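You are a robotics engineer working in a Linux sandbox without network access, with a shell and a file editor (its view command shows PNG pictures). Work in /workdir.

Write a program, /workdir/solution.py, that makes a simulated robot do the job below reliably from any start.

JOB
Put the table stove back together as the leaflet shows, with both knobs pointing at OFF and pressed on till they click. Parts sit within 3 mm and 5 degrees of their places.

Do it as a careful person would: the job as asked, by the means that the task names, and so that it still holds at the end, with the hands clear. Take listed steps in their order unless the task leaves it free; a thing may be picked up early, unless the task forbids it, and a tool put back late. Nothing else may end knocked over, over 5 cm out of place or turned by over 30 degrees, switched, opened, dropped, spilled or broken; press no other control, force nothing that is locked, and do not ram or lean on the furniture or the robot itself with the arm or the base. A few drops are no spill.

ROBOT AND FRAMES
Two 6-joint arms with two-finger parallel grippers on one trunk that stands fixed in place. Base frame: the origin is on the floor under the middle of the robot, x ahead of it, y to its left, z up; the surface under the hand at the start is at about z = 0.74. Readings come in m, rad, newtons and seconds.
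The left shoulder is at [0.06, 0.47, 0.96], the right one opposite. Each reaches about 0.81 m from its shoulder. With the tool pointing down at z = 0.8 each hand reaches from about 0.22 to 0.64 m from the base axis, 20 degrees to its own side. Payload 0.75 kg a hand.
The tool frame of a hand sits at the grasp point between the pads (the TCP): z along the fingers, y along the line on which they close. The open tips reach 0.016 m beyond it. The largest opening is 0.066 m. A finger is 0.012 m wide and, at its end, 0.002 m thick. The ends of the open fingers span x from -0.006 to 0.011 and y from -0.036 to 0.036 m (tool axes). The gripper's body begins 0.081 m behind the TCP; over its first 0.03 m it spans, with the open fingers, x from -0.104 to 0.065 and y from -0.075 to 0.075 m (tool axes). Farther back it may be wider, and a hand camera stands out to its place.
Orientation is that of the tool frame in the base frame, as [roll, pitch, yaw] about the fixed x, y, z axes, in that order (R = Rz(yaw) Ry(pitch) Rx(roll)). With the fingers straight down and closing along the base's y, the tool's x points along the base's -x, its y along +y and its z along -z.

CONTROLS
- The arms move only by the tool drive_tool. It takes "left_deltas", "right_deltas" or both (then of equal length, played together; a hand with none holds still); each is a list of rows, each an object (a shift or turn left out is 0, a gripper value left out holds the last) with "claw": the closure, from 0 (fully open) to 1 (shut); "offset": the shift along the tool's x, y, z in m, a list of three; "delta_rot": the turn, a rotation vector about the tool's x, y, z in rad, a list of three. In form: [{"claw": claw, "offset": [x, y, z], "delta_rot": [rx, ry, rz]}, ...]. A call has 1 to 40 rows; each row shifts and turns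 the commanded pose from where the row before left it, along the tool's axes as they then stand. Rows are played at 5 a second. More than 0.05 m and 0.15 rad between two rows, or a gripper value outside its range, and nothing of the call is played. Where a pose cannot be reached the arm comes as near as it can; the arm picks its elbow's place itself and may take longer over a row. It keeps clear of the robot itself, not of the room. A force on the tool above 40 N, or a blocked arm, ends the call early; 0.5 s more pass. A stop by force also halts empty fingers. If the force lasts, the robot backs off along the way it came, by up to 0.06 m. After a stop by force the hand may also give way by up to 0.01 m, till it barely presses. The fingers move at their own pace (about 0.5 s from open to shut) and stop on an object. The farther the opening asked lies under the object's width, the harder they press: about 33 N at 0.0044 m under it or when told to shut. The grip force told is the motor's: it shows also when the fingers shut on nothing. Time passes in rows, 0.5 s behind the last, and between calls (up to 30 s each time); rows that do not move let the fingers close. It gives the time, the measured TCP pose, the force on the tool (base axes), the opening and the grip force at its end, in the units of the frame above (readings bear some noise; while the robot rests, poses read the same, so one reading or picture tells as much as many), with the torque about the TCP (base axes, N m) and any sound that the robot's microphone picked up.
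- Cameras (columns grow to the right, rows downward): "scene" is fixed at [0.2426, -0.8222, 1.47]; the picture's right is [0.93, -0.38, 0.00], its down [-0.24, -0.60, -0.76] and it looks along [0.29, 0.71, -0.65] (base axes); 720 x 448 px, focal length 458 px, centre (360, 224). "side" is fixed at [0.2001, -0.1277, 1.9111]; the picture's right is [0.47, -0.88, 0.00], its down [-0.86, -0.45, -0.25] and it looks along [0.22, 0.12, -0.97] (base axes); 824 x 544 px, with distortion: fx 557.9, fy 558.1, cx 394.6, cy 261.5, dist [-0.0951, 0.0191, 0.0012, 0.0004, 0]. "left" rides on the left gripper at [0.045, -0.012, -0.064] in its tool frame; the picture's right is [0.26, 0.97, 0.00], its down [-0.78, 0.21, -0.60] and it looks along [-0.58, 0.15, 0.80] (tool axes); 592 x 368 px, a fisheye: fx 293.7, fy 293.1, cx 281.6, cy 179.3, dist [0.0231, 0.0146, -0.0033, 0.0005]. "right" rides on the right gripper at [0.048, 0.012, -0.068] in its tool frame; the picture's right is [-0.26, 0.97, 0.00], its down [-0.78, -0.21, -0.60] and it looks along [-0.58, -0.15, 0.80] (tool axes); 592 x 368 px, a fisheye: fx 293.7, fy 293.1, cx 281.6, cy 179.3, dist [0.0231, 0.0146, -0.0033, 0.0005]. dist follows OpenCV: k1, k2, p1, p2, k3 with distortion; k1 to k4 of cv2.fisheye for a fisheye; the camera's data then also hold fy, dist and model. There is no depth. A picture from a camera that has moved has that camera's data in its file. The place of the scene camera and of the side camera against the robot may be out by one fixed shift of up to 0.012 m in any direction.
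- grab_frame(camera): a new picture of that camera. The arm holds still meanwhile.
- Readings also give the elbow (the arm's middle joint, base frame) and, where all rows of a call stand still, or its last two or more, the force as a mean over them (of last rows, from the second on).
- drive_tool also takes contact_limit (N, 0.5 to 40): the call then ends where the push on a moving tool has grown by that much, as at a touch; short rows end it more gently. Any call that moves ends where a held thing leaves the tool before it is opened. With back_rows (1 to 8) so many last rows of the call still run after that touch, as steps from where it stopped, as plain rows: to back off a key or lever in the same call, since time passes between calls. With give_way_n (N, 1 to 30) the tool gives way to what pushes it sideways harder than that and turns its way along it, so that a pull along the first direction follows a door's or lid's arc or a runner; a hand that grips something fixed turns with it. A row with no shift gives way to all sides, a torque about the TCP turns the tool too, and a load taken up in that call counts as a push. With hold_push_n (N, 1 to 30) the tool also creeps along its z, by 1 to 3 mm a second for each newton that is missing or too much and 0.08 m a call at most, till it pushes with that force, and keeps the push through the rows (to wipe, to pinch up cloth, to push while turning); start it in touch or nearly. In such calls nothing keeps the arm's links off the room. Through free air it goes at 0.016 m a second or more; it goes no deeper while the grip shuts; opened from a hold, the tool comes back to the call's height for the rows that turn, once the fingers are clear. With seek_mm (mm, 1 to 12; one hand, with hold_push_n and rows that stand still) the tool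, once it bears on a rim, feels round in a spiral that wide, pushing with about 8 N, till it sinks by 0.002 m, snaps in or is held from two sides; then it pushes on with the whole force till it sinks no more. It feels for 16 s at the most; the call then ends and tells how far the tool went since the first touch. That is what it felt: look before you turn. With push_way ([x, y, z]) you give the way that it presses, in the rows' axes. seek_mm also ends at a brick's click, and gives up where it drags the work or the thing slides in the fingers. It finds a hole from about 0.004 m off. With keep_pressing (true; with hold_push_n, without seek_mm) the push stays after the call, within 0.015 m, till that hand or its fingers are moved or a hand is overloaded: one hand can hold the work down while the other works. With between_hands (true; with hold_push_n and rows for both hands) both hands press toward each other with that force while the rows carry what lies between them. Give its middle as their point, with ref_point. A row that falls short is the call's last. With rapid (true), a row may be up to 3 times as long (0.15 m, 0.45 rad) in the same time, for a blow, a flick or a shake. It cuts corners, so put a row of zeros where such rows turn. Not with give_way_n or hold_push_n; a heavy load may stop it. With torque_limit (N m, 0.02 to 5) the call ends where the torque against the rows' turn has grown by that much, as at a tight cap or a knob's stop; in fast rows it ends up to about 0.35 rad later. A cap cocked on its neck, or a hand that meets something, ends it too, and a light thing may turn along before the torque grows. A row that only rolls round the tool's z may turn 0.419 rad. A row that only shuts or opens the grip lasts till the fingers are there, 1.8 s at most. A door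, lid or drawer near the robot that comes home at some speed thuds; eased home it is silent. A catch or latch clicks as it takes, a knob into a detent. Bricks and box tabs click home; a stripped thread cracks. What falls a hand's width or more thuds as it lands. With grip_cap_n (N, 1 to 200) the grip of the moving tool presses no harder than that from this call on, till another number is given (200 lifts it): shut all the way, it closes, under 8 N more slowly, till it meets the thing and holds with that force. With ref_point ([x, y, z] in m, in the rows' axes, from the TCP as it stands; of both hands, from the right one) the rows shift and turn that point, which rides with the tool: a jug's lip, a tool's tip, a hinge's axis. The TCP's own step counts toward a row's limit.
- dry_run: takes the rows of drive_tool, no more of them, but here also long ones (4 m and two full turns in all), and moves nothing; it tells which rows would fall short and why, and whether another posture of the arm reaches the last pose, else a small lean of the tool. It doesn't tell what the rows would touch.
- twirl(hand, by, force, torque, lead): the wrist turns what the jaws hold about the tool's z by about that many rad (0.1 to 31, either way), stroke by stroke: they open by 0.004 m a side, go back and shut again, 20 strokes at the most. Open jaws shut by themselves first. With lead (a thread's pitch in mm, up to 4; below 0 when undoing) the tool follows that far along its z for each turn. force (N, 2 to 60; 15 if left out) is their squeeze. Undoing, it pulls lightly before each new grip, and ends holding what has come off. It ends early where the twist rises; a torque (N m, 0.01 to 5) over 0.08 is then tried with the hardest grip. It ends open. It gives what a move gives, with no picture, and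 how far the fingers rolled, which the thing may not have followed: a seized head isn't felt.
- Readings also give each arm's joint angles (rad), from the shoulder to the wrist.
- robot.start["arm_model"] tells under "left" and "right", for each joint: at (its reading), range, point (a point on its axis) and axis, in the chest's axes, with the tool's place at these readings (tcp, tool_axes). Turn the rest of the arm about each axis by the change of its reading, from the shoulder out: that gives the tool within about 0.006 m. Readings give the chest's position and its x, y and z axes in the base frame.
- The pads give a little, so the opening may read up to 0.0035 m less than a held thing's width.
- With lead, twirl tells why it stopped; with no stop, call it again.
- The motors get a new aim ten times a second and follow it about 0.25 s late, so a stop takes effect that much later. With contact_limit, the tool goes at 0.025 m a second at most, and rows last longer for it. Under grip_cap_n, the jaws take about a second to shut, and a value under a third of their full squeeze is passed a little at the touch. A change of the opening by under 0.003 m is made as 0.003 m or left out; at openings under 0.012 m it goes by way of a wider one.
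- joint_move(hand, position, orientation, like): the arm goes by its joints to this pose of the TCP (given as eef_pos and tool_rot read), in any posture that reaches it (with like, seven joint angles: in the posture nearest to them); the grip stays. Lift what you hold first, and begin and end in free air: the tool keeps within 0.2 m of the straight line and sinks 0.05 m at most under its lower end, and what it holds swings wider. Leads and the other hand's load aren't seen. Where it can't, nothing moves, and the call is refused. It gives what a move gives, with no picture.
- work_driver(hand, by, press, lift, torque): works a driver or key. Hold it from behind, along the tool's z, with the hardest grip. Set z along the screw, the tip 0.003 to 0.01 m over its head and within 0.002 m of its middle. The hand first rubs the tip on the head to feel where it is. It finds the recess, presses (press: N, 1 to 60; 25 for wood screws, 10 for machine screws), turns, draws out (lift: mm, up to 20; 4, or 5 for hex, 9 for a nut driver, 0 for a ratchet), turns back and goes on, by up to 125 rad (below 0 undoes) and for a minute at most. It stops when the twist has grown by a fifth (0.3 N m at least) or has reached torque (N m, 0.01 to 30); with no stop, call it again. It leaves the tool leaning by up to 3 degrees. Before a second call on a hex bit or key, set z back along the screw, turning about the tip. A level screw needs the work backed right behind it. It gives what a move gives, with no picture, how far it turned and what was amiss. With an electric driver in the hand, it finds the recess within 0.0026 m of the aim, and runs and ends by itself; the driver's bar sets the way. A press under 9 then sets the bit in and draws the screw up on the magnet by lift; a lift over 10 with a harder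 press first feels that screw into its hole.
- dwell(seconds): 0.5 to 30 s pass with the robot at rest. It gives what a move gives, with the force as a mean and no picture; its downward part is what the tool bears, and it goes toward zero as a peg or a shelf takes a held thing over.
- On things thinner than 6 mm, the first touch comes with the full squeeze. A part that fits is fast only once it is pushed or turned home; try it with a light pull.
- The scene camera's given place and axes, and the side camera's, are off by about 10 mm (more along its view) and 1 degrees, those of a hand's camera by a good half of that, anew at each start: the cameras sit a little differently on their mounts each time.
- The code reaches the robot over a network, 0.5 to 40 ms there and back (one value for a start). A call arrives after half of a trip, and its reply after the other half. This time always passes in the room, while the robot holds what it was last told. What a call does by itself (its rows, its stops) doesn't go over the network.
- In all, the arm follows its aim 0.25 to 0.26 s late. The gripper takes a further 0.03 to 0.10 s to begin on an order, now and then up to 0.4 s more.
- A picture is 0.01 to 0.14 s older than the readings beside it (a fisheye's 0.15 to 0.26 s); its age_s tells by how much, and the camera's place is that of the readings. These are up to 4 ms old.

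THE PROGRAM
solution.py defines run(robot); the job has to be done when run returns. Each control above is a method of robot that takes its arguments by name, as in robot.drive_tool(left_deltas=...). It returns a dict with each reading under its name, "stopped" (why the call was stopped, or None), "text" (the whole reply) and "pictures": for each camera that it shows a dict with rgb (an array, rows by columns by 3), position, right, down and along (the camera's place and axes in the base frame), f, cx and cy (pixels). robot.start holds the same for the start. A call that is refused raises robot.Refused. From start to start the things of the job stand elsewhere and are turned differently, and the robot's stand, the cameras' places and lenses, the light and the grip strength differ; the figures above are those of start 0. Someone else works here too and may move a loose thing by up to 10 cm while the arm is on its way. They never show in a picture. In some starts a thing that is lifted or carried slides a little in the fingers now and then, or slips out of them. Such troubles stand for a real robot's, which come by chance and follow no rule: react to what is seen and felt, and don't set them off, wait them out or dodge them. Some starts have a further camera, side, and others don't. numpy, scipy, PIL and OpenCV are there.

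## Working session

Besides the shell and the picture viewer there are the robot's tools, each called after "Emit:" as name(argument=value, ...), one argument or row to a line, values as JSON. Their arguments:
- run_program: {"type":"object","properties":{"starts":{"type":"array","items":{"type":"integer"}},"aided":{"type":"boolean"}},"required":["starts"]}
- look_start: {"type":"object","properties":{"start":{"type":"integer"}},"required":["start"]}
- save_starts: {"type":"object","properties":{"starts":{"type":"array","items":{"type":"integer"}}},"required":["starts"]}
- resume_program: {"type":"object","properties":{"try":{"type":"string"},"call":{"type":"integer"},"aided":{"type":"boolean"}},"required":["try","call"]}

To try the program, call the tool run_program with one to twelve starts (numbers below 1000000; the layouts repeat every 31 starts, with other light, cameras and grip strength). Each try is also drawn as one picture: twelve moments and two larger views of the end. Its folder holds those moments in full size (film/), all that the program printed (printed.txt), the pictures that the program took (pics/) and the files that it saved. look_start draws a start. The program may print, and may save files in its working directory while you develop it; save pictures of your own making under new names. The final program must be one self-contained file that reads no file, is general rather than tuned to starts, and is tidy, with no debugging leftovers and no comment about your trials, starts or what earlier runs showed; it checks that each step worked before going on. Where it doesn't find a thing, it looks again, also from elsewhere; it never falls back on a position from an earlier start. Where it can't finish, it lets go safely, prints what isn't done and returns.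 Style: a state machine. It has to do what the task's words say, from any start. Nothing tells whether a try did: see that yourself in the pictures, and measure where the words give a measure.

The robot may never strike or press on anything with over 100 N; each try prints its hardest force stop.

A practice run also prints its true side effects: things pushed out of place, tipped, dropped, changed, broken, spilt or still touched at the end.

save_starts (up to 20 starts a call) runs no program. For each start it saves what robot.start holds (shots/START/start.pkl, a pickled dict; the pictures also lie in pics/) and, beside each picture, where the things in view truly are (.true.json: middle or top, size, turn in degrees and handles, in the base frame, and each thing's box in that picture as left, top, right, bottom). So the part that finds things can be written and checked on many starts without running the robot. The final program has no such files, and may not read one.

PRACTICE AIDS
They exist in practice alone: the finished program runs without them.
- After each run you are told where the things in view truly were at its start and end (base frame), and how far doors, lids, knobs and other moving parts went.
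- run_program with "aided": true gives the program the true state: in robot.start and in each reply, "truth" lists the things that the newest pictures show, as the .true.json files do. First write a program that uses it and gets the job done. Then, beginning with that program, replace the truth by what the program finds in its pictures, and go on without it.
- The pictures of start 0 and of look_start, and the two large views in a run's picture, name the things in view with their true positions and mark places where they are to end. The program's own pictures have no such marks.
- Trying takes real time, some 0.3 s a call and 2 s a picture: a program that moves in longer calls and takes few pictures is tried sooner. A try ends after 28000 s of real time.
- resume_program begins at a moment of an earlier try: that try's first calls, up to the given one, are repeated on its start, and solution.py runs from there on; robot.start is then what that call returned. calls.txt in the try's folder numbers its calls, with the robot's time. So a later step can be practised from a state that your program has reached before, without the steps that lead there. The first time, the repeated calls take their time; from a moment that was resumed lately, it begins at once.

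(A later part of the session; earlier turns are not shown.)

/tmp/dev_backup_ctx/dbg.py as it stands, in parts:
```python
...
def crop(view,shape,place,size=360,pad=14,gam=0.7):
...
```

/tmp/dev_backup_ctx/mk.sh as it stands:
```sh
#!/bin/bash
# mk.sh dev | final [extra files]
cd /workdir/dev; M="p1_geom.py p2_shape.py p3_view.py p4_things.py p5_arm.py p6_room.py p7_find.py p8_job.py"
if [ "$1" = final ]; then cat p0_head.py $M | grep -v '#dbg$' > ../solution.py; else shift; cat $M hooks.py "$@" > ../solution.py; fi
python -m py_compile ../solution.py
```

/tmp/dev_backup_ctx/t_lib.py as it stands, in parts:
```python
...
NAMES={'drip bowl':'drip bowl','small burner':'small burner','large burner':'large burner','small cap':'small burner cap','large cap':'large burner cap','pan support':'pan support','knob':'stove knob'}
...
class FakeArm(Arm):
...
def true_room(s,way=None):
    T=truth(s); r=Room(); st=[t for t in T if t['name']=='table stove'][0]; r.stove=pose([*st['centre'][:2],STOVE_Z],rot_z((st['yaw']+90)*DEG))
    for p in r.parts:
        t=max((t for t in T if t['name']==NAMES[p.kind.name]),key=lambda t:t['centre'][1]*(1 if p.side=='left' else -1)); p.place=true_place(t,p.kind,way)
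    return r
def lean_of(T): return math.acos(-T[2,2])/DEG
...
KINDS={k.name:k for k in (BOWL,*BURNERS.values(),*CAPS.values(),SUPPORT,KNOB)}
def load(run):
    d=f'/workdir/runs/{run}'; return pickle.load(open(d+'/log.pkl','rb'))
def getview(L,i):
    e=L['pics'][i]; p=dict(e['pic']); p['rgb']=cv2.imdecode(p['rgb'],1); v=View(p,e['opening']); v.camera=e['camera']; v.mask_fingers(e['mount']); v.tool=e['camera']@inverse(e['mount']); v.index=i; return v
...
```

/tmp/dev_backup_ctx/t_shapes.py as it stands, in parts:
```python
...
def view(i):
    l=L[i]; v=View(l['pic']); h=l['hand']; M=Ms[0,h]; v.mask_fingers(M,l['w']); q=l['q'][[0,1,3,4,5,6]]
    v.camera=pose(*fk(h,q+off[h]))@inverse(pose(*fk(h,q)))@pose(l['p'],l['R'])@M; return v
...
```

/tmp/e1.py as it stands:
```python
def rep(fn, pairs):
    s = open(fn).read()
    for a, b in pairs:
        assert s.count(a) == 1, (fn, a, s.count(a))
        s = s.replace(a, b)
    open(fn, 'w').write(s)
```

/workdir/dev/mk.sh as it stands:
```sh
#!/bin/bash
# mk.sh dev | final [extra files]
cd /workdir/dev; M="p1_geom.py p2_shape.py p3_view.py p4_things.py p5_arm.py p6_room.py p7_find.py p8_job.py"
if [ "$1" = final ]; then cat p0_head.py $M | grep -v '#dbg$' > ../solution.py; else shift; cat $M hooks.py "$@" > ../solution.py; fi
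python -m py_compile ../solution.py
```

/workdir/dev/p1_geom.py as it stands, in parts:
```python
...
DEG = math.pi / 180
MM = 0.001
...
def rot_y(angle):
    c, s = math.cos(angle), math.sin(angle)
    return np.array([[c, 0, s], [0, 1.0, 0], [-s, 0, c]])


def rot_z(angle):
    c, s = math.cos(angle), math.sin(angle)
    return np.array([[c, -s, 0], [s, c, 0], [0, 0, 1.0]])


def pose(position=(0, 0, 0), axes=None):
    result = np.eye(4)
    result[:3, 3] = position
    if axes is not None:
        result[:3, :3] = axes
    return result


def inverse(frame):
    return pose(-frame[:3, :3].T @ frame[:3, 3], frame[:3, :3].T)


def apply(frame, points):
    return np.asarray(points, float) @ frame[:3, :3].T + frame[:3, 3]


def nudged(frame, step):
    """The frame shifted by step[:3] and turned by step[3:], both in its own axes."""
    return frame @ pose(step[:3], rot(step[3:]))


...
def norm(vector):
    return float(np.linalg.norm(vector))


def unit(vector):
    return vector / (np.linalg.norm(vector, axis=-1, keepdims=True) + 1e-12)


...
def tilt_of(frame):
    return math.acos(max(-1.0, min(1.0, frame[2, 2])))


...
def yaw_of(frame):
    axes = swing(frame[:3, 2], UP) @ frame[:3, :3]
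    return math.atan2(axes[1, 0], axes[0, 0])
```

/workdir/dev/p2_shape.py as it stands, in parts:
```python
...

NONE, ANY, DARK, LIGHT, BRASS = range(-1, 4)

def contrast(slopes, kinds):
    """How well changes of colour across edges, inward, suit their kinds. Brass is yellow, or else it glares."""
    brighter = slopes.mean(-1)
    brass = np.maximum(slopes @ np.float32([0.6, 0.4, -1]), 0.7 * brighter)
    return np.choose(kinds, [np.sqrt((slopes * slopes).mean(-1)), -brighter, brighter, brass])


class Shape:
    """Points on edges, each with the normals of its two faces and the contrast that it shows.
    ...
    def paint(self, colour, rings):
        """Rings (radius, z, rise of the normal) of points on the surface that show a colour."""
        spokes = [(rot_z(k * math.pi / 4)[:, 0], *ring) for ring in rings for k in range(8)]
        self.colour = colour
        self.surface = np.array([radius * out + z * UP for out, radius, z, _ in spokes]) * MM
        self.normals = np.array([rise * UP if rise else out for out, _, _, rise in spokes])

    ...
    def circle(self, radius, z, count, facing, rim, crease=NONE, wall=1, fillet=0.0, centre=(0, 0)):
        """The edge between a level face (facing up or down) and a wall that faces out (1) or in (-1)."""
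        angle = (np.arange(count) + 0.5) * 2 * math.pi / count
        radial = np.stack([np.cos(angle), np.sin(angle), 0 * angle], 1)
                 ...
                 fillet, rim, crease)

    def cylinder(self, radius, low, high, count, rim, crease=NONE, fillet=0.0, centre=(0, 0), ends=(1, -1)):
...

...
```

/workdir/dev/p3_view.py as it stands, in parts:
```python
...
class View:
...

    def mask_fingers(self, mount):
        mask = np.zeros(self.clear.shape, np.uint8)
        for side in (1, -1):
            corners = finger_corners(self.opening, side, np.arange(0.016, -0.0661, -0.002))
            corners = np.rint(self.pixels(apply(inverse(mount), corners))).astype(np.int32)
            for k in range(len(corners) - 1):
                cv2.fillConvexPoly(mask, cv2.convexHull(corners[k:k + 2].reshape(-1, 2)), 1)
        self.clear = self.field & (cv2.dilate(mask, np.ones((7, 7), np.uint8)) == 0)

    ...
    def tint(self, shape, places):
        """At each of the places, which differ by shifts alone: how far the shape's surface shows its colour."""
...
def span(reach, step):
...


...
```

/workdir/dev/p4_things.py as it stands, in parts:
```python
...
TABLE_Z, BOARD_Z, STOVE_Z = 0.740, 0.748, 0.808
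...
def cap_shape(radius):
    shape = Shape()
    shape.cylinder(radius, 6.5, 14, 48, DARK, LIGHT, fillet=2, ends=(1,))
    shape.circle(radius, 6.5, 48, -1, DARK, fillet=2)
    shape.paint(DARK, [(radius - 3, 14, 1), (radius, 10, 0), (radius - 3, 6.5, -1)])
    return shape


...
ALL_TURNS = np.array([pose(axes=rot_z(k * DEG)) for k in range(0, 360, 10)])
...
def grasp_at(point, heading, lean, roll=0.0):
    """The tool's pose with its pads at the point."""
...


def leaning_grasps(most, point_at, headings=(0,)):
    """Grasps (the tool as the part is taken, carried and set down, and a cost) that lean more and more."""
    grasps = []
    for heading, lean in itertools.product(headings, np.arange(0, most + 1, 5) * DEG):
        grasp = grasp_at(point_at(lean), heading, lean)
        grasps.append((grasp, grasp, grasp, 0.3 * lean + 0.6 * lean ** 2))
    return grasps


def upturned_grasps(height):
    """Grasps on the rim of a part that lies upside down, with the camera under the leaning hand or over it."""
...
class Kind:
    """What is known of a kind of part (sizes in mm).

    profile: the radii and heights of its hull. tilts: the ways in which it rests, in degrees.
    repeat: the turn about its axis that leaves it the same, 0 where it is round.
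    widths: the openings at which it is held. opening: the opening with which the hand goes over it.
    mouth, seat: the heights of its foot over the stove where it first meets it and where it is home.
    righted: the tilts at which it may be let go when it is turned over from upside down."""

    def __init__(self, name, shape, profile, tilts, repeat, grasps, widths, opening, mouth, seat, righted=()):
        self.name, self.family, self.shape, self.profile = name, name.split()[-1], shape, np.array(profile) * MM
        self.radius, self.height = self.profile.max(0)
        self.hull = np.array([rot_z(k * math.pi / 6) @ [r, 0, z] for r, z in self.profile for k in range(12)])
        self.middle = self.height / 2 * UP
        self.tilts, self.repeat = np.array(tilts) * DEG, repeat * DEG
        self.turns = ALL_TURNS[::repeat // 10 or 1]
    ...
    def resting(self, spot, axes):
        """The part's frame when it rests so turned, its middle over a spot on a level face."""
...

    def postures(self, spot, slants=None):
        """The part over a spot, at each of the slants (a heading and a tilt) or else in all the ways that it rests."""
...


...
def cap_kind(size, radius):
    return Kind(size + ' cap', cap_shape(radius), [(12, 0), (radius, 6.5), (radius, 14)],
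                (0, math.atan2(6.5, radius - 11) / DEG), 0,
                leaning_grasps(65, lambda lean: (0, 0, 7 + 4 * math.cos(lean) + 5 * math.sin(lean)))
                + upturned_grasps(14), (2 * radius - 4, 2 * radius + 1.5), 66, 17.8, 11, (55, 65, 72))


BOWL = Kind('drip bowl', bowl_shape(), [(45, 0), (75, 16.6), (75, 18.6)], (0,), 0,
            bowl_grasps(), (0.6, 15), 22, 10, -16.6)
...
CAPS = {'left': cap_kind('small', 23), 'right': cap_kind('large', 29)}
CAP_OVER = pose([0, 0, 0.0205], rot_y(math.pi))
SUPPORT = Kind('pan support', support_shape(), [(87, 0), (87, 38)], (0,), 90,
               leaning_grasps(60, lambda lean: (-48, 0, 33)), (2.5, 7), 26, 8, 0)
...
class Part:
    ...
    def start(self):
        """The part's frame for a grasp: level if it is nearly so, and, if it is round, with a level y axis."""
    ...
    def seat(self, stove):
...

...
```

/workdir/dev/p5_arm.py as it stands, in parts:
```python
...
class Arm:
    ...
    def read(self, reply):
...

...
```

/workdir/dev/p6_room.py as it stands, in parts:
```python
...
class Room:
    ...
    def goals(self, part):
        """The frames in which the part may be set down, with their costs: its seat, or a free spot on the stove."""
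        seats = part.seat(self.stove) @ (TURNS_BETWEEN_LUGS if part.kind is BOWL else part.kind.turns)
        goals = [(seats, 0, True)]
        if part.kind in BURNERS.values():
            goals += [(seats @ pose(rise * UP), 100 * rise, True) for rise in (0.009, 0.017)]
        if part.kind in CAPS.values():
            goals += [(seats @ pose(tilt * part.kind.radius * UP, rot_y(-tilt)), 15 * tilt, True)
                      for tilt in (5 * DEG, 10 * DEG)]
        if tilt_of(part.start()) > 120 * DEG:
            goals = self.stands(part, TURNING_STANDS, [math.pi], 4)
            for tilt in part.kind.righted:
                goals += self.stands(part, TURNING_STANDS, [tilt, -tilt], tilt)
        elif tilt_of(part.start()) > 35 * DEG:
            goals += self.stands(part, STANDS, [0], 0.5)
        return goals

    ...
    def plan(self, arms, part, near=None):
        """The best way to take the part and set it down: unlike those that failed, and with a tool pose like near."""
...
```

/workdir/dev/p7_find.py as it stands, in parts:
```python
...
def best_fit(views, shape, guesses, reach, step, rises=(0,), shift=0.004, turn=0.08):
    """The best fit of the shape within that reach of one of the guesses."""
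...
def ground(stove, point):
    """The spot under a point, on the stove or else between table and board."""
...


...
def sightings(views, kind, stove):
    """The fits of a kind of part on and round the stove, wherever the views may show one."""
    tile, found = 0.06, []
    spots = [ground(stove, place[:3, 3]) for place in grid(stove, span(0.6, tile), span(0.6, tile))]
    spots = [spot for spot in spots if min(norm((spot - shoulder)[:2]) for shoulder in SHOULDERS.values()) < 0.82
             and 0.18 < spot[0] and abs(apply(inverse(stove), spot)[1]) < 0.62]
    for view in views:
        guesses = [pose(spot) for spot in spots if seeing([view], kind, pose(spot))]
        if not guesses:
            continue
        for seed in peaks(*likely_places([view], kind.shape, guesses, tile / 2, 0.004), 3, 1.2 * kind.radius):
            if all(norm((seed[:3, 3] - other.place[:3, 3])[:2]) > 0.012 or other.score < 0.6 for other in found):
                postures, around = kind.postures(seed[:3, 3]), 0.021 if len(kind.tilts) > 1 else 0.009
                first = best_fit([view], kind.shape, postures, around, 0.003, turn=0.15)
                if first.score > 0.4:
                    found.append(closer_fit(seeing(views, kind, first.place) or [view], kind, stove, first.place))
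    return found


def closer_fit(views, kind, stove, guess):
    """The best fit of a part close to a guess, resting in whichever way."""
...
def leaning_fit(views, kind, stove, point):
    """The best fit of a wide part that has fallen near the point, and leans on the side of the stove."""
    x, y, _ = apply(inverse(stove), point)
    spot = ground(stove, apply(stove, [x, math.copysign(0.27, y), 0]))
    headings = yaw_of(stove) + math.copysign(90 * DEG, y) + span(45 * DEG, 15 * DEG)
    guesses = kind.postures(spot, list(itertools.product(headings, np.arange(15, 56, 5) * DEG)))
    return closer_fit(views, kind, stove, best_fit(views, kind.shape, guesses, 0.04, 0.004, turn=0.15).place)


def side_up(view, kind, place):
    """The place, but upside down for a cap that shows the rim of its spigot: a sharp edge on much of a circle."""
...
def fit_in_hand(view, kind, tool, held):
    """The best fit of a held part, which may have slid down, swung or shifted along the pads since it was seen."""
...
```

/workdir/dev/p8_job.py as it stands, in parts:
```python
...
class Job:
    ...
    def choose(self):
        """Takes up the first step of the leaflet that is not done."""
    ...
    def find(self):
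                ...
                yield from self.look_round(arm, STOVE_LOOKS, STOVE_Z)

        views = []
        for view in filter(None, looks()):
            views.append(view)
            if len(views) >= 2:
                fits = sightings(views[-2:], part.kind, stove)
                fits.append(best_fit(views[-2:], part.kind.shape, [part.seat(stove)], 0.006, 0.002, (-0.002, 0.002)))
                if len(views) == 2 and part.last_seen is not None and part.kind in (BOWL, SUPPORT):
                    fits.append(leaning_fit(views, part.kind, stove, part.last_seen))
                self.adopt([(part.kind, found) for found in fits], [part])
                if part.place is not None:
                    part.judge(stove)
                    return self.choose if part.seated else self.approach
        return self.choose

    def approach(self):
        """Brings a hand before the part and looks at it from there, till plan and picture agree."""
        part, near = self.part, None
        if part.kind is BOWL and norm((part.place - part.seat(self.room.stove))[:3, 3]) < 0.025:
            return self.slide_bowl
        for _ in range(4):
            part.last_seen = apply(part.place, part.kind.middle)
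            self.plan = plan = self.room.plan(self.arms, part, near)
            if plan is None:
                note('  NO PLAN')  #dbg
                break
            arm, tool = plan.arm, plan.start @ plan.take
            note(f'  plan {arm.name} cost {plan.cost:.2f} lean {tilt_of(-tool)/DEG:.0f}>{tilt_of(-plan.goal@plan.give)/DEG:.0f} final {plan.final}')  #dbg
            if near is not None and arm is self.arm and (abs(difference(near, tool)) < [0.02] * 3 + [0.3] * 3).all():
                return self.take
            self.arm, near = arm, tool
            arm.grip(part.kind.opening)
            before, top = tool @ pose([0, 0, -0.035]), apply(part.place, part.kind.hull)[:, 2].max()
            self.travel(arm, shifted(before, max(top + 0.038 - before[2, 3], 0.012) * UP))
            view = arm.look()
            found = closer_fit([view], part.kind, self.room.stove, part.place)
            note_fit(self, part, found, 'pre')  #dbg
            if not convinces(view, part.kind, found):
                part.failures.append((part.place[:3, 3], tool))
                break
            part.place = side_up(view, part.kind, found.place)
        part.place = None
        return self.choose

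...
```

```bash
cd /workdir/dev; export OMP_NUM_THREADS=1; cat > /tmp/ed.py <<'EOF'
exec(open('/tmp/e1.py').read())
rep('p2_shape.py', [("NONE, ANY, DARK, LIGHT, BRASS = range(-1, 4)", "NONE, ANY, DARK, LIGHT, BRASS, BLACK = range(-1, 5)"),
('''    """How well changes of colour across edges, inward, suit their kinds. Brass is yellow, or else it glares."""
''', '''    """How well changes of colour across edges, inward, suit their kinds.

    Brass is yellow, or else it glares. Black is dark, or else less red than the stove's wall behind it."""
'''),
("""    return np.choose(kinds, [np.sqrt((slopes * slopes).mean(-1)), -brighter, brighter, brass])
""", """    black = np.maximum(slopes @ np.float32([-1, 0.5, 0.2]), -brighter)
    return np.choose(kinds, [np.sqrt((slopes * slopes).mean(-1)), -brighter, brighter, brass, black])
""")])
rep('p4_things.py', [("""    shape.cylinder(radius, 6.5, 14, 48, DARK, LIGHT, fillet=2, ends=(1,))
    shape.circle(radius, 6.5, 48, -1, DARK, fillet=2)
    shape.paint(DARK, [(radius - 3, 14, 1), (radius, 10, 0), (radius - 3, 6.5, -1)])
""", """    shape.cylinder(radius, 6.5, 14, 48, BLACK, LIGHT, fillet=2, ends=(1,))
    shape.circle(radius, 6.5, 48, -1, BLACK, fillet=2)
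    shape.paint(DARK, [(radius - 3, 14, 1), (radius - 3, 6.5, -1)])
""")])
EOF
python /tmp/ed.py
cat > t_cset.py <<'EOF'
from t_lib import *
S=[]
for d in sorted(glob.glob('/workdir/runs/0[2-9]*/log.pkl')):
    run=d.split('/')[-2]
    if int(run[:3]) not in (30,31,32,41,42): continue
    L=pickle.load(open(d,'rb'))
    for k in L['keeps']:
        if 'cap' not in k['kind'] or k['tag'] not in ('pre','load','after'): continue
        e=L['pics'][k['pic']]; kind=KINDS[k['kind']]
        if not e['truth']: continue
        st=[t for ee in L['pics'][:k['pic']+1] if ee['truth'] for t in ee['truth'] if t['name']=='table stove'][-1]
        W=e['stove']@inverse(pose([st['centre'][0],st['centre'][1],STOVE_Z],rot_z((st['yaw']+90)*DEG)))
        ts=[t for t in e['truth'] if t['name']==NAMES[kind.name]]
        if not ts or ts[0]['tilt']>2: continue
        t=ts[0]; tp=W@pose(np.array(t['centre'])-kind.middle)
        if norm(tp[:3,3]-k['place'][:3,3])>.012: continue
        S.append(dict(run=run,i=k['pic'],tag=k['tag'],kind=kind.name,e={x:e[x] for x in ('pic','opening','camera','mount','arm','stove')},true=tp))
pickle.dump(S,open('/tmp/caps.pkl','wb')); print(len(S))
EOF
python t_cset.py
cat > t_c2.py <<'EOF'
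from t_lib import *
S=pickle.load(open('/tmp/caps.pkl','rb'))
def V(s): return getview({'pics':{0:s['e']}},0)
def old(radius):
    shape = Shape()
    shape.cylinder(radius, 6.5, 14, 48, DARK, LIGHT, fillet=2, ends=(1,))
    shape.circle(radius, 6.5, 48, -1, DARK, fillet=2)
    shape.paint(DARK, [(radius - 3, 14, 1), (radius, 10, 0), (radius - 3, 6.5, -1)])
    return shape
VAR={n:{r:f(r) for r in (23,29)} for n,f in (('old',old),('new',cap_shape))}
if __name__=='__main__':
  rng=np.random.default_rng(0); E={}
  for s in S:
    v=V(s); tag=s['tag']; kind=KINDS[s['kind']]; g=nudged(s['true'],np.r_[rng.normal(0,1,3)*MM,0,0,0])
    exp=nudged(s['true'],np.array([rng.normal(0,1),rng.normal(0,1),rng.normal(0,1.3)+(5 if rng.random()<.25 else 0),0,0,0])*MM+[0,0,0,*rng.normal(0,.01,3)])
    for n,sh in VAR.items():
        kind.shape=sh[round(kind.radius*1000)]
        if tag=='pre': f=closer_fit([v],kind,s['e']['stove'],g)
        elif tag=='after': f=best_fit([v],kind.shape,[g],0.006,0.0015,(-0.002,0.002),0.003,0.05)
        else: f=fit_in_hand(v,kind,v.tool,inverse(exp)@v.tool)
        d=apply(s['true'],kind.middle)-apply(f.place,kind.middle); E.setdefault((tag,n),[]).append(np.r_[d*1000,tilt_of(f.place)/DEG,f.score*100,f.quality*100])
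  for k in sorted(E):
    e=np.array(E[k]); R=e-np.median(e,0); print(f'{k[0]:6s}{k[1]:5s}',len(e),np.median(e,0),1.48*np.median(abs(R),0)[:4],np.sort(abs(R),0)[-3][:4],abs(R).max(0)[:4],'low',np.sort(e,0)[[0,4],4:].T.ravel())
EOF
time python t_c2.py
```

```text
408
after new   100 [ 0.7  0.4  0.4  0.8 71.8 87.1] [0.4 0.7 0.5 0.5] [1.3 1.3 1.7 2.1] [2.2 1.6 2.9 3.7] low [52.8 56.3 66.2 69.6]
after old   100 [ 0.7  0.4  0.4  0.8 71.8 87.1] [0.4 0.7 0.5 0.5] [1.8 1.3 1.6 2.1] [2.2 1.6 3.3 3.7] low [52.3 56.3 63.4 69.9]
load  new   195 [ 0.7  0.1  0.8  0.6 61.1 77.2] [0.5 0.7 0.5 0.3] [1.5 2.1 1.3 0.9] [1.9 2.3 1.7 1.3] low [40.  42.5 50.9 53.4]
load  old   195 [ 0.7  0.1  0.8  0.6 56.9 71.9] [0.4 0.7 0.6 0.4] [1.6 2.1 2.6 0.9] [1.7 2.2 3.5 1.3] low [25.4 32.4 32.1 40.7]
pre   new   113 [ 0.6  0.1  0.9  0.9 70.6 85.9] [0.4 0.5 0.5 0.5] [1.4 2.8 1.3 0.9] [ 2.1  4.6  1.7 43.7] low [30.7 38.3 44.4 66.2]
pre   old   113 [ 0.6  0.1  0.9  0.9 70.6 85.9] [0.4 0.5 0.5 0.5] [1.4 2.8 1.3 0.9] [ 2.1  4.6  1.7 43.7] low [33.9 42.9 45.8 65.8]
real	0m42.082s
user	0m41.240s
sys	0m0.257s
```

```bash
cd /workdir/dev; export OMP_NUM_THREADS=1; cat > t_c3.py <<'EOF'
from t_c2 import *
ims=[]
for s in S:
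    if s['tag']!='pre': continue
    v=V(s); kind=KINDS[s['kind']]
    f=closer_fit([v],kind,s['e']['stove'],s['true']); d=apply(s['true'],kind.middle)-apply(f.place,kind.middle)
    if f.score<.5 or tilt_of(f.place)>.1 or norm(d)>.003:
        print(s['run'],s['i'],kind.name,f'{f.score:.2f} {f.quality:.2f}',d*1000,tilt_of(f.place)/DEG,v.tint(kind.shape,f.place[None])*100); ims.append(crop(v,kind.shape,f.place,300,25))
ims=ims[:12]
while len(ims)%4: ims.append(0*ims[0])
cv2.imwrite('/tmp/a.png',np.vstack([np.hstack(ims[i:i+4]) for i in range(0,len(ims),4)])[...,::-1])
EOF
python t_c3.py
```

```text
030_start10 48 large cap 0.42 0.72 [ 0.4 -0.1  0.7] 1.3721605104270296 [70.1]
030_start18 46 large cap 0.36 0.62 [ 0.1 -0.2  1.8] 1.6208809206535777 [70.1]
030_start26 41 small cap 0.69 0.87 [ 0.2 -0.1  1.1] 43.80446776483868 [96.6]
030_start26 42 small cap 0.76 0.93 [ 1.4  2.9 -0. ] 1.5993325792868516 [100.]
031_start10 47 large cap 0.43 0.74 [ 0.4 -0.2  0.7] 1.4632843826128108 [70.1]
031_start18 45 large cap 0.38 0.66 [-0.1  0.   1.7] 1.5925590117097772 [70.1]
031_start26 40 small cap 0.66 0.84 [-0.5 -0.2  1.1] 43.970118564148635 [96.6]
032_start37 44 small cap 0.73 0.89 [-0.3  3.1  0.8] 0.8459187970131401 [100.]
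032_start44 50 large cap 0.47 0.69 [ 0.5 -0.2  0.8] 0.9045030907355688 [83.3]
041_start10 63 large cap 0.41 0.71 [ 0.3 -0.2  0.5] 1.3913993317957942 [70.1]
041_start13 51 large cap 0.50 0.63 [-0.  -0.5  1. ] 0.44961980352926845 [96.6]
041_start15 55 large cap 0.32 0.46 [ 1.4  4.7 -0.4] 3.4957886618953977 [83.3]
041_start16 40 small cap 0.63 0.76 [-1.4  0.8  1.9] 40.633328159245046 [100.]
041_start18 49 large cap 0.37 0.65 [0.2 0.4 1.4] 1.593711064060836 [70.1]
042_start10 59 large cap 0.33 0.71 [ 0.5 -0.2  0.5] 1.4007397970516025 [56.9]
042_start44 51 large cap 0.46 0.68 [0.6 0.  0.9] 1.052890856228067 [83.3]
```

View /tmp/a.png

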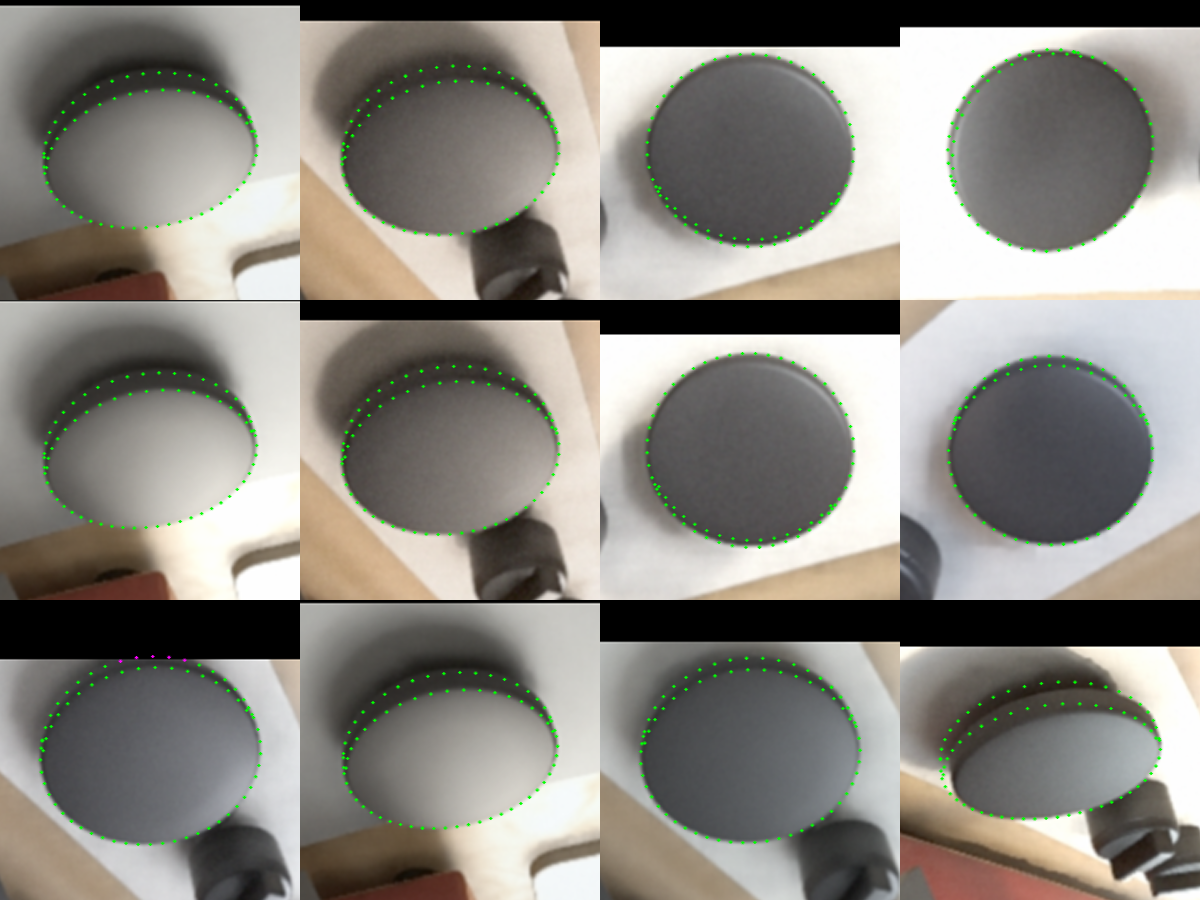

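```bash
cd /workdir/dev; export OMP_NUM_THREADS=1; cat > /tmp/ed.py <<'EOF'
exec(open('/tmp/e1.py').read())
rep('p4_things.py', [("shape.paint(DARK, [(radius - 3, 14, 1), (radius - 3, 6.5, -1)])", "shape.paint(DARK, [(radius - 3, 14, 1), (radius, 10, 0), (radius - 3, 6.5, -1)])"),
('''def leaning_grasps(most, point_at, headings=(0,)):
    """Grasps (the tool as the part is taken, carried and set down, and a cost) that lean more and more."""
    grasps = []
    for heading, lean in itertools.product(headings, np.arange(0, most + 1, 5) * DEG):
        grasp = grasp_at(point_at(lean), heading, lean)
        grasps.append((grasp, grasp, grasp, 0.3 * lean + 0.6 * lean ** 2))
''','''def leaning_grasps(most, point_at, headings=(0,), least=0):
    """Grasps (the tool as the part is taken, carried and set down, and a cost) that lean more and more."""
    grasps = []
    for heading, lean in itertools.product(headings, np.arange(least, most + 1, 5) * DEG):
        grasp = grasp_at(point_at(abs(lean)), heading, lean)
        grasps.append((grasp, grasp, grasp, 0.3 * abs(lean) + 0.6 * lean ** 2 + 5 * (lean < 0)))
'''),
("5 * math.sin(lean)))\n                + upturned_grasps(14)", "5 * math.sin(lean)), least=-60)\n                + upturned_grasps(14)"),
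("    righted: the tilts at which it may be let go when it is turned over from upside down.", "    righted: the tilts at which it may be let go, to fall upright or at least on its side."),
])
rep('p3_view.py', [("""    def mask_fingers(self, mount):""", '''    def faces(self, place):
        """How squarely the camera sees a thing's top: 1 from above it, 0 from its side, -1 from below."""
        return place[:3, 2] @ unit(self.camera[:3, 3] - place[:3, 3])

    def mask_fingers(self, mount):''')])
rep('p7_find.py', [("                if first.score > 0.4:\n", "                if first.score > 0.4 and (kind.family != 'cap' or view.faces(first.place) > 0.3):\n"),
('''    """The best fit of a wide part that has fallen near the point, and leans on the side of the stove."""
    x, y, _ = apply(inverse(stove), point)
    spot = ground(stove, apply(stove, [x, math.copysign(0.27, y), 0]))
    headings = yaw_of(stove) + math.copysign(90 * DEG, y) + span(45 * DEG, 15 * DEG)
    guesses = kind.postures(spot, list(itertools.product(headings, np.arange(15, 56, 5) * DEG)))
    return closer_fit(views, kind, stove, best_fit(views, kind.shape, guesses, 0.04, 0.004, turn=0.15).place)
''', '''    """The best fit of a part that has fallen near the point and leans: a cap on anything, a wide part on the stove."""
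    if kind.family == 'cap':
        headings, tilts, reach = np.arange(0, 360, 30) * DEG, np.array([45, 60, 75]) * DEG, 0.1
    else:
        x, y, _ = apply(inverse(stove), point)
        point, outward = apply(stove, [x, math.copysign(0.27, y), 0]), yaw_of(stove) + math.copysign(90 * DEG, y)
        headings, tilts, reach = outward + span(45 * DEG, 15 * DEG), np.arange(15, 56, 5) * DEG, 0.04
    guesses = kind.postures(ground(stove, point), list(itertools.product(headings, tilts)))
    guesses = [guess for guess in guesses if max(view.faces(guess) for view in views) > 0.3]
    return closer_fit(views, kind, stove, best_fit(views, kind.shape, guesses, reach, 0.004, turn=0.15).place)
''')])
rep('p6_room.py', [("        if tilt_of(part.start()) > 120 * DEG:\n", "        if tilt_of(part.start()) > (38 if part.kind in CAPS.values() else 120) * DEG:\n")])
rep('p8_job.py', [("part.kind in (BOWL, SUPPORT):\n                    fits.append(leaning_fit", "part.kind.family in ('bowl', 'cap', 'support'):\n                    fits.append(leaning_fit"),
("""            part.last_seen = apply(part.place, part.kind.middle)
            self.plan = plan""", """            self.plan = plan"""),
("""            arm, tool = plan.arm, plan.start @ plan.take
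""", """            arm, tool, part.last_seen = plan.arm, plan.start @ plan.take, apply(part.place, part.kind.middle)
""")])
EOF
python /tmp/ed.py; ./mk.sh dev; cat > t_edge4.py <<'EOF'
from t_lib import *
def note(*a,**k): print(*a)
import t_lib; t_lib.note=note
L=load('042_start13'); kind=CAPS['left']
stove=L['pics'][44]['stove']; point=apply(stove,[-0.2055,0.0953,-0.02])
for pair in ((43,44),(45,46),(44,45),(51,52),(54,55),(84,85),(63,64)):
    views=[getview(L,i) for i in pair]
    print(pair,'sight',[(round(float(f.score),2),apply(inverse(stove)@f.place,kind.middle)*1000,round(tilt_of(f.place)/DEG)) for f in sightings(views,kind,stove)])
    if pair[0]>50: continue
    t=time.time(); f=leaning_fit(views,kind,stove,point)
    print(f'     fallen {f.score:.2f} {f.quality:.2f}',apply(inverse(stove)@f.place,kind.middle)*1000,f.place[:3,2]*10,time.time()-t, [tilt_of(side_up(v,kind,f.place))/DEG for v in views])
arms=[FakeArm('left'),FakeArm('right')]
for s in (13,10,28,26,17):
  for side in ('left','right'):
    r=true_room(s); kind=CAPS[side]; part=[p for p in r.parts if p.kind is kind][0]; y=apply(inverse(r.stove),part.place[:3,3])[1]
    for p in r.parts[:4]: p.place=p.seat(r.stove); p.seated=True
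    o=f'{s} {side}'
    for tilt in (-45,-58,-75,135,122,105):
        P=kind.resting(np.array([0,y,-0.068]),rot_y(tilt*DEG)); P[0,3]+=-0.13-apply(P,kind.hull)[:,0].max(); part.place=r.stove@P
        pl=r.plan(arms,part)
        o+=' | NO' if pl is None else f' | {pl.cost:.1f} {pl.arm.name[0]} {lean_of(pl.start@pl.take):.0f}>{lean_of(pl.goal@pl.give):.0f} t{tilt_of(pl.goal)/DEG:.0f}'
    print(o)
EOF
python t_edge4.py
```

```text
(43, 44) sight []
  spigot 2.27
  spigot 2.02
     fallen 0.69 0.77 [-143.2  123.   -47.9] [-8.4 -0.7  5.4] 2.186556339263916 [122.38372331653538, 122.38372331653538]
(45, 46) sight [(0.43, array([-226.3,  -70.3,  -55.3]), 26)]
  spigot 2.36
  spigot 2.11
     fallen 0.71 0.81 [-142.   123.1  -50.2] [-7.4 -0.6  6.7] 1.9147212505340576 [131.826628833683, 131.826628833683]
(44, 45) sight []
  spigot 2.11
  spigot 2.27
     fallen 0.75 0.86 [-142.9  123.   -48.6] [-7.8 -0.4  6.3] 1.9304795265197754 [128.7019660986414, 128.7019660986414]
(51, 52) sight [(0.4, array([-202.8,  -79.6,  -48. ]), 20)]
(54, 55) sight []
(84, 85) sight []
(63, 64) sight [(0.52, array([-202.3,  -77. ,  -48.7]), 16)]
13 left | 1.3 l 20>30 t55 | 1.4 l 28>25 t55 | 1.4 l 25>5 t55 | 2.0 l 5>68 t72 | 1.7 l 13>63 t72 | 1.8 l 15>65 t55
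13 right | 1.3 r 20>30 t55 | 1.3 r 33>30 t55 | 1.4 r 25>5 t55 | 1.8 r 0>63 t72 | 1.6 r 8>65 t65 | 1.6 r 15>65 t55
10 left | 1.7 l 35>45 t55 | 1.8 l 33>30 t55 | 2.1 l 35>25 t65 | 3.0 l 21>83 t72 | 2.4 l 24>73 t72 | 2.3 l 22>60 t65
10 right | 1.6 r 23>30 t55 | 1.6 r 23>15 t55 | 1.6 r 22>0 t55 | 1.6 r 17>55 t65 | 1.6 r 3>60 t65 | 1.6 r 15>55 t65
28 left | 1.3 l 10>20 t55 | 1.3 l 18>15 t55 | 1.4 l 25>5 t55 | 2.0 l 5>68 t72 | 1.7 l 13>63 t72 | 1.8 l 15>65 t55
28 right | 1.3 r 16>25 t55 | 1.3 r 13>10 t55 | 1.4 r 25>5 t55 | 1.7 r 0>63 t72 | 1.6 r 8>65 t65 | 1.6 r 15>65 t55
26 left | 1.3 l 10>20 t55 | 1.3 l 18>15 t55 | 1.4 l 30>10 t55 | 2.0 l 5>68 t72 | 1.7 l 13>63 t72 | 1.8 l 15>65 t55
26 right | 1.3 r 5>15 t55 | 1.3 r 18>15 t55 | 1.4 r 30>10 t55 | 1.7 r 0>63 t72 | 1.6 r 8>65 t65 | 1.6 r 15>65 t55
17 left | 1.3 l 20>30 t55 | 1.4 l 28>25 t55 | 1.5 l 20>0 t55 | 1.9 l 10>73 t72 | 1.7 l 13>63 t72 | 1.8 l 20>70 t55
17 right | 1.3 r 5>15 t55 | 1.3 r 18>15 t55 | 1.4 r 30>10 t55 | 1.8 r 0>63 t72 | 1.7 r 8>65 t65 | 1.7 r 15>65 t55
```

```bash
cd /workdir/dev; cat > x8.py <<'EOF'

# test: lean both caps on the stove's wall first (left or right one spigot outward)
STAGE = {}; HOME = {}
_goals, _spigot, _let_go, _choose, _withdraw = Room.goals, side_up, Job.let_go, Job.choose, Job.withdraw
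def stage(part):
    if part not in STAGE:
        n = int(abs(JOB[0].room.stove[0, 3]) * 1e6)
        STAGE[part] = (n + (part.side == 'left')) % 2; HOME[part] = apply(part.place, part.kind.middle), 48 + n % 25
    return STAGE[part]
def goals(room, part):
    k = part.kind
    if k.family == 'cap' and stage(part) == 1 and not 38 * DEG < tilt_of(part.place) < 150 * DEG:
        y = apply(inverse(room.stove), HOME[part][0])[1]; t = HOME[part][1]
        P = k.resting(np.array([0, y, -0.067]), rot_y((-t if tilt_of(part.place) < 1.5 else 180 - t) * DEG)); P[0, 3] += -0.132 - apply(P, k.hull)[:, 0].max()
        return [(room.stove @ P @ ALL_TURNS, 0, False)]
    return _goals(room, part)
Room.goals = goals
def side_up(view, kind, place):
    if kind.family == 'cap' and stage(JOB[0].part) == 0 and tilt_of(place) < 1.5: return place @ CAP_OVER
    return _spigot(view, kind, place)
def let_go(self):
    p = self.part
    if p.kind.family == 'cap':
        if STAGE[p] < 2: p.tries = 1
        STAGE[p] += 1
    return _let_go(self)
Job.let_go = let_go
def withdraw(self):
    r = _withdraw(self); p = self.part
    if p.kind.family == 'cap' and STAGE[p] == 2: p.place, p.last_seen = None, HOME[p][0]; note('  LEANED')
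    return r
Job.withdraw = withdraw
def choose(self):
    for p in self.room.parts[:2]: p.centred = True
    if all(p.seated for p in self.room.parts[:6]): return None
    return _choose(self)
Job.choose = choose
EOF
./mk.sh dev x8.py
```

```text
(no output)
```

Emit:
run_program(
  starts=[13,3,5,8],
  aided=true,
)

```text
start 13: the program ran to its end; ended at 872 s after 529 calls; force stops 0; side effects: none; picture: runs/043_start13/film.png
truly, at the start (base frame, m): table stove middle [0.56, 0.0, 0.782], turned -90.0 degrees; drip bowl middle [0.402, 0.391, 0.757], turned -83.0 degrees; pan support middle [0.606, 0.478, 0.767], turned -78.0 degrees; small burner middle [0.358, 0.215, 0.768], turned -6.0 degrees; small burner cap middle [0.355, 0.096, 0.755], turned -91.0 degrees; drip bowl middle [0.371, -0.377, 0.757], turned 97.0 degrees; pan support middle [0.598, -0.365, 0.767], turned -45.0 degrees; large burner middle [0.338, -0.186, 0.768], turned 170.0 degrees; large burner cap middle [0.353, -0.084, 0.755], turned -91.0 degrees; stove knob middle [0.354, 0.037, 0.762], turned -126.0 degrees; stove knob middle [0.354, -0.025, 0.762], turned -56.0 degrees; narrow white board middle [0.354, 0.006, 0.744], turned -91.0 degrees; long grey board middle [0.51, -0.365, 0.744], turned -90.0 degrees; long white board middle [0.501, 0.404, 0.744], turned -83.0 degrees
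truly, at the end (base frame, m): table stove middle [0.56, 0.0, 0.782], turned -90.0 degrees; drip bowl middle [0.586, 0.12, 0.8], turned -36.0 degrees; pan support middle [0.606, 0.478, 0.767], turned -78.0 degrees; small burner middle [0.586, 0.122, 0.805], turned 54.0 degrees; small burner cap middle [0.586, 0.123, 0.826], turned -55.0 degrees; drip bowl middle [0.586, -0.12, 0.8], turned 65.0 degrees; pan support middle [0.598, -0.365, 0.767], turned -45.0 degrees; large burner middle [0.586, -0.121, 0.805], turned 116.0 degrees; large burner cap middle [0.586, -0.121, 0.826], turned -24.0 degrees; stove knob middle [0.354, 0.037, 0.762], turned -126.0 degrees; stove knob middle [0.353, -0.025, 0.762], turned -56.0 degrees; long grey board middle [0.51, -0.365, 0.744], turned -90.0 degrees; stove leaflet middle [0.84, -0.001, 0.873], turned -91.0 degrees; narrow white board middle [0.354, 0.006, 0.744], turned -91.0 degrees; long white board middle [0.501, 0.404, 0.744], turned -83.0 degrees; white cake box right front ear middle [0.411, 0.65, 0.741], turned to -0.0 degrees (shut 90.0, open 0.0)
truly, parts that move: white cake box right side turns from 90 (shut) to 0 (open) degrees: -0 at the start, -0 to -0 on the way, -0 at the end; white cake box right back ear turns from 90 (shut) to 0 (open) degrees: 0 at the start, 0 to 0 on the way, 0 at the end; white cake box right front ear turns from 90 (shut) to 0 (open) degrees: -0 at the start, -0 to -0 on the way, -0 at the end; white cake box inner wall turns from 90 (shut) to 0 (open) degrees: -0 at the start, -0 to -0 on the way, -0 at the end; white cake box front wall turns from 90 (shut) to 0 (open) degrees: -0 at the start, -0 to -0 on the way, -0 at the end
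tries [1, 1, 1, 1, 3, 3, 0, 0, 0, 0] cpu 161

start 3: the program ran to its end; ended at 850 s after 523 calls; force stops 0; side effects: none; picture: runs/043_start3/film.png
truly, at the start (base frame, m): table stove middle [0.56, 0.0, 0.782], turned -90.0 degrees; drip bowl middle [0.398, 0.449, 0.757], turned 95.0 degrees; pan support middle [0.594, 0.458, 0.767], turned -95.0 degrees; small burner middle [0.338, 0.235, 0.76], turned -15.0 degrees; small burner cap middle [0.314, 0.14, 0.751], turned -68.0 degrees; drip bowl middle [0.41, -0.365, 0.757], turned -90.0 degrees; pan support middle [0.598, -0.365, 0.767], turned -45.0 degrees; large burner middle [0.368, -0.198, 0.768], turned 88.0 degrees; large burner cap middle [0.365, -0.09, 0.755], turned -90.0 degrees; stove knob middle [0.365, 0.031, 0.762], turned -125.0 degrees; stove knob middle [0.365, -0.031, 0.762], turned -55.0 degrees; narrow white board middle [0.365, 0.0, 0.744], turned -90.0 degrees; long white board middle [0.509, 0.384, 0.744], turned -85.0 degrees; long grey board middle [0.51, -0.365, 0.744], turned -90.0 degrees
truly, at the end (base frame, m): table stove middle [0.56, 0.0, 0.782], turned -90.0 degrees; drip bowl middle [0.588, 0.121, 0.8], turned -8.0 degrees; pan support middle [0.594, 0.458, 0.767], turned -95.0 degrees; small burner middle [0.586, 0.122, 0.805], turned 35.0 degrees; small burner cap middle [0.586, 0.123, 0.826], turned -130.0 degrees; drip bowl middle [0.586, -0.121, 0.8], turned -114.0 degrees; pan support middle [0.598, -0.365, 0.767], turned -45.0 degrees; large burner middle [0.586, -0.122, 0.805], turned 39.0 degrees; large burner cap middle [0.586, -0.122, 0.826], turned 96.0 degrees; stove knob middle [0.365, 0.031, 0.762], turned -125.0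 degrees; stove knob middle [0.365, -0.031, 0.762], turned -55.0 degrees; long grey board middle [0.51, -0.365, 0.744], turned -90.0 degrees; stove leaflet middle [0.815, 0.015, 0.873], turned -91.0 degrees; narrow white board middle [0.365, 0.0, 0.744], turned -90.0 degrees; white cake box right front ear middle [0.411, 0.649, 0.741], turned to -0.0 degrees (shut 90.0, open 0.0); long white board middle [0.509, 0.384, 0.744], turned -85.0 degrees
truly, parts that move: white cake box right side turns from 90 (shut) to 0 (open) degrees: -0 at the start, -0 to -0 on the way, -0 at the end; white cake box right back ear turns from 90 (shut) to 0 (open) degrees: 0 at the start, 0 to 0 on the way, 0 at the end; white cake box right front ear turns from 90 (shut) to 0 (open) degrees: -0 at the start, -0 to -0 on the way, -0 at the end; white cake box inner wall turns from 90 (shut) to 0 (open) degrees: -0 at the start, -0 to -0 on the way, -0 at the end; white cake box front wall turns from 90 (shut) to 0 (open) degrees: -0 at the start, -0 to -0 on the way, -0 at the end
tries [1, 1, 1, 1, 3, 2, 0, 0, 0, 0] cpu 140

start 5: the program ran to its end; ended at 1179 s after 744 calls; force stops 0; side effects: none; picture: runs/043_start5/film.png
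truly, at the start (base frame, m): table stove middle [0.56, 0.0, 0.782], turned -90.0 degrees; drip bowl middle [0.405, 0.395, 0.757], turned -87.0 degrees; pan support middle [0.637, 0.466, 0.766], turned -17.0 degrees; small burner middle [0.361, 0.196, 0.768], turned 83.0 degrees; small burner cap middle [0.348, 0.127, 0.755], turned -84.0 degrees; drip bowl middle [0.373, -0.428, 0.757], turned 179.0 degrees; pan support middle [0.598, -0.365, 0.767], turned -45.0 degrees; large burner middle [0.345, -0.237, 0.763], turned -11.0 degrees; large burner cap middle [0.365, -0.09, 0.755], turned -90.0 degrees; stove knob middle [0.365, 0.031, 0.762], turned -125.0 degrees; stove knob middle [0.365, -0.031, 0.762], turned -55.0 degrees; narrow white board middle [0.365, 0.0, 0.744], turned -90.0 degrees; long white board middle [0.505, 0.4, 0.744], turned -87.0 degrees
truly, at the end (base frame, m): table stove middle [0.56, 0.0, 0.782], turned -90.0 degrees; drip bowl middle [0.588, 0.123, 0.8], turned -124.0 degrees; pan support middle [0.637, 0.466, 0.766], turned -17.0 degrees; small burner middle [0.586, 0.122, 0.805], turned 45.0 degrees; small burner cap middle [0.585, 0.121, 0.826], turned 153.0 degrees; drip bowl middle [0.587, -0.121, 0.8], turned 73.0 degrees; pan support middle [0.598, -0.365, 0.767], turned -45.0 degrees; large burner middle [0.586, -0.122, 0.805], turned 75.0 degrees; large burner cap middle [0.586, -0.123, 0.826], turned 89.0 degrees; stove knob middle [0.365, 0.031, 0.762], turned -125.0 degrees; stove knob middle [0.365, -0.031, 0.762], turned -55.0 degrees; long grey board middle [0.51, -0.365, 0.744], turned -90.0 degrees; narrow white board middle [0.365, 0.0, 0.744], turned -90.0 degrees; stove leaflet middle [0.826, 0.024, 0.873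], turned -89.0 degrees; long white board middle [0.505, 0.4, 0.744], turned -87.0 degrees; white cake box right front ear middle [0.411, 0.649, 0.741], turned to -0.0 degrees (shut 90.0, open 0.0)
truly, parts that move: white cake box right side turns from 90 (shut) to 0 (open) degrees: -0 at the start, -0 to -0 on the way, -0 at the end; white cake box right front ear turns from 90 (shut) to 0 (open) degrees: -0 at the start, -0 to -0 on the way, -0 at the end; white cake box inner wall turns from 90 (shut) to 0 (open) degrees: -0 at the start, -0 to -0 on the way, -0 at the end; white cake box right back ear turns from 90 (shut) to 0 (open) degrees: 0 at the start, 0 to 0 on the way, 0 at the end
tries [1, 1, 1, 1, 2, 6, 0, 0, 0, 0] cpu 206

start 8: the program ran to its end; ended at 1306 s after 832 calls; force stops 0; side effects: none; picture: runs/043_start8/film.png
truly, at the start (base frame, m): table stove middle [0.56, 0.0, 0.782], turned -90.0 degrees; drip bowl middle [0.372, 0.465, 0.757], turned -108.0 degrees; pan support middle [0.601, 0.399, 0.767], turned -46.0 degrees; small burner middle [0.333, 0.178, 0.768], turned -11.0 degrees; small burner cap middle [0.373, 0.098, 0.755], turned -73.0 degrees; drip bowl middle [0.362, -0.377, 0.757], turned -105.0 degrees; pan support middle [0.598, -0.365, 0.767], turned -45.0 degrees; large burner middle [0.378, -0.24, 0.765], turned 4.0 degrees; large burner cap middle [0.365, -0.09, 0.755], turned -90.0 degrees; stove knob middle [0.365, 0.031, 0.762], turned -125.0 degrees; stove knob middle [0.365, -0.031, 0.762], turned -55.0 degrees; narrow white board middle [0.365, 0.0, 0.744], turned -90.0 degrees; long grey board middle [0.51, -0.365, 0.744], turned -90.0 degrees; long white board middle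 [0.513, 0.401, 0.744], turned -91.0 degrees
truly, at the end (base frame, m): table stove middle [0.56, 0.0, 0.782], turned -90.0 degrees; drip bowl middle [0.586, 0.122, 0.8], turned 164.0 degrees; pan support middle [0.601, 0.399, 0.767], turned -46.0 degrees; small burner middle [0.586, 0.122, 0.805], turned 48.0 degrees; small burner cap middle [0.417, 0.097, 0.752], turned -78.0 degrees; drip bowl middle [0.587, -0.123, 0.8], turned -55.0 degrees; pan support middle [0.598, -0.365, 0.767], turned -45.0 degrees; large burner middle [0.586, -0.123, 0.805], turned 120.0 degrees; large burner cap middle [0.365, -0.09, 0.755], turned -90.0 degrees; stove knob middle [0.365, 0.031, 0.762], turned -125.0 degrees; stove knob middle [0.365, -0.031, 0.762], turned -55.0 degrees; white cake box right front ear middle [0.411, 0.649, 0.741], turned to -0.0 degrees (shut 90.0, open 0.0); long white board middle [0.513, 0.4, 0.744], turned -91.0 degrees; long grey board middle [0.51, -0.365, 0.744], turned -90.0 degrees; white cake box right side middle [0.518, 0.649, 0.741], turned to -0.0 degrees (shut 90.0, open 0.0); white cake box inner wall middle [0.358, 0.76, 0.741], turned to -0.0 degrees (shut 90.0, open 0.0)
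truly, parts that move: white cake box right side turns from 90 (shut) to 0 (open) degrees: -0 at the start, -0 to -0 on the way, -0 at the end; white cake box right back ear turns from 90 (shut) to 0 (open) degrees: 0 at the start, 0 to 0 on the way, 0 at the end; white cake box right front ear turns from 90 (shut) to 0 (open) degrees: -0 at the start, -0 to -0 on the way, -0 at the end; white cake box inner wall turns from 90 (shut) to 0 (open) degrees: -0 at the start, -0 to -0 on the way, -0 at the end; white cake box wall top turns from 90 (shut) to 0 (open) degrees: -0 at the start, -0 to -0 on the way, -0 at the end
not done: the left small cap is not in its place
not done: the right large cap is not in its place
not done: the left pan support is not in its place
not done: the right pan support is not in its place
not done: the left knob is not in its place
not done: the right knob is not in its place
tries [1, 1, 1, 1, 9, 0, 0, 0, 0, 0] cpu 242
```

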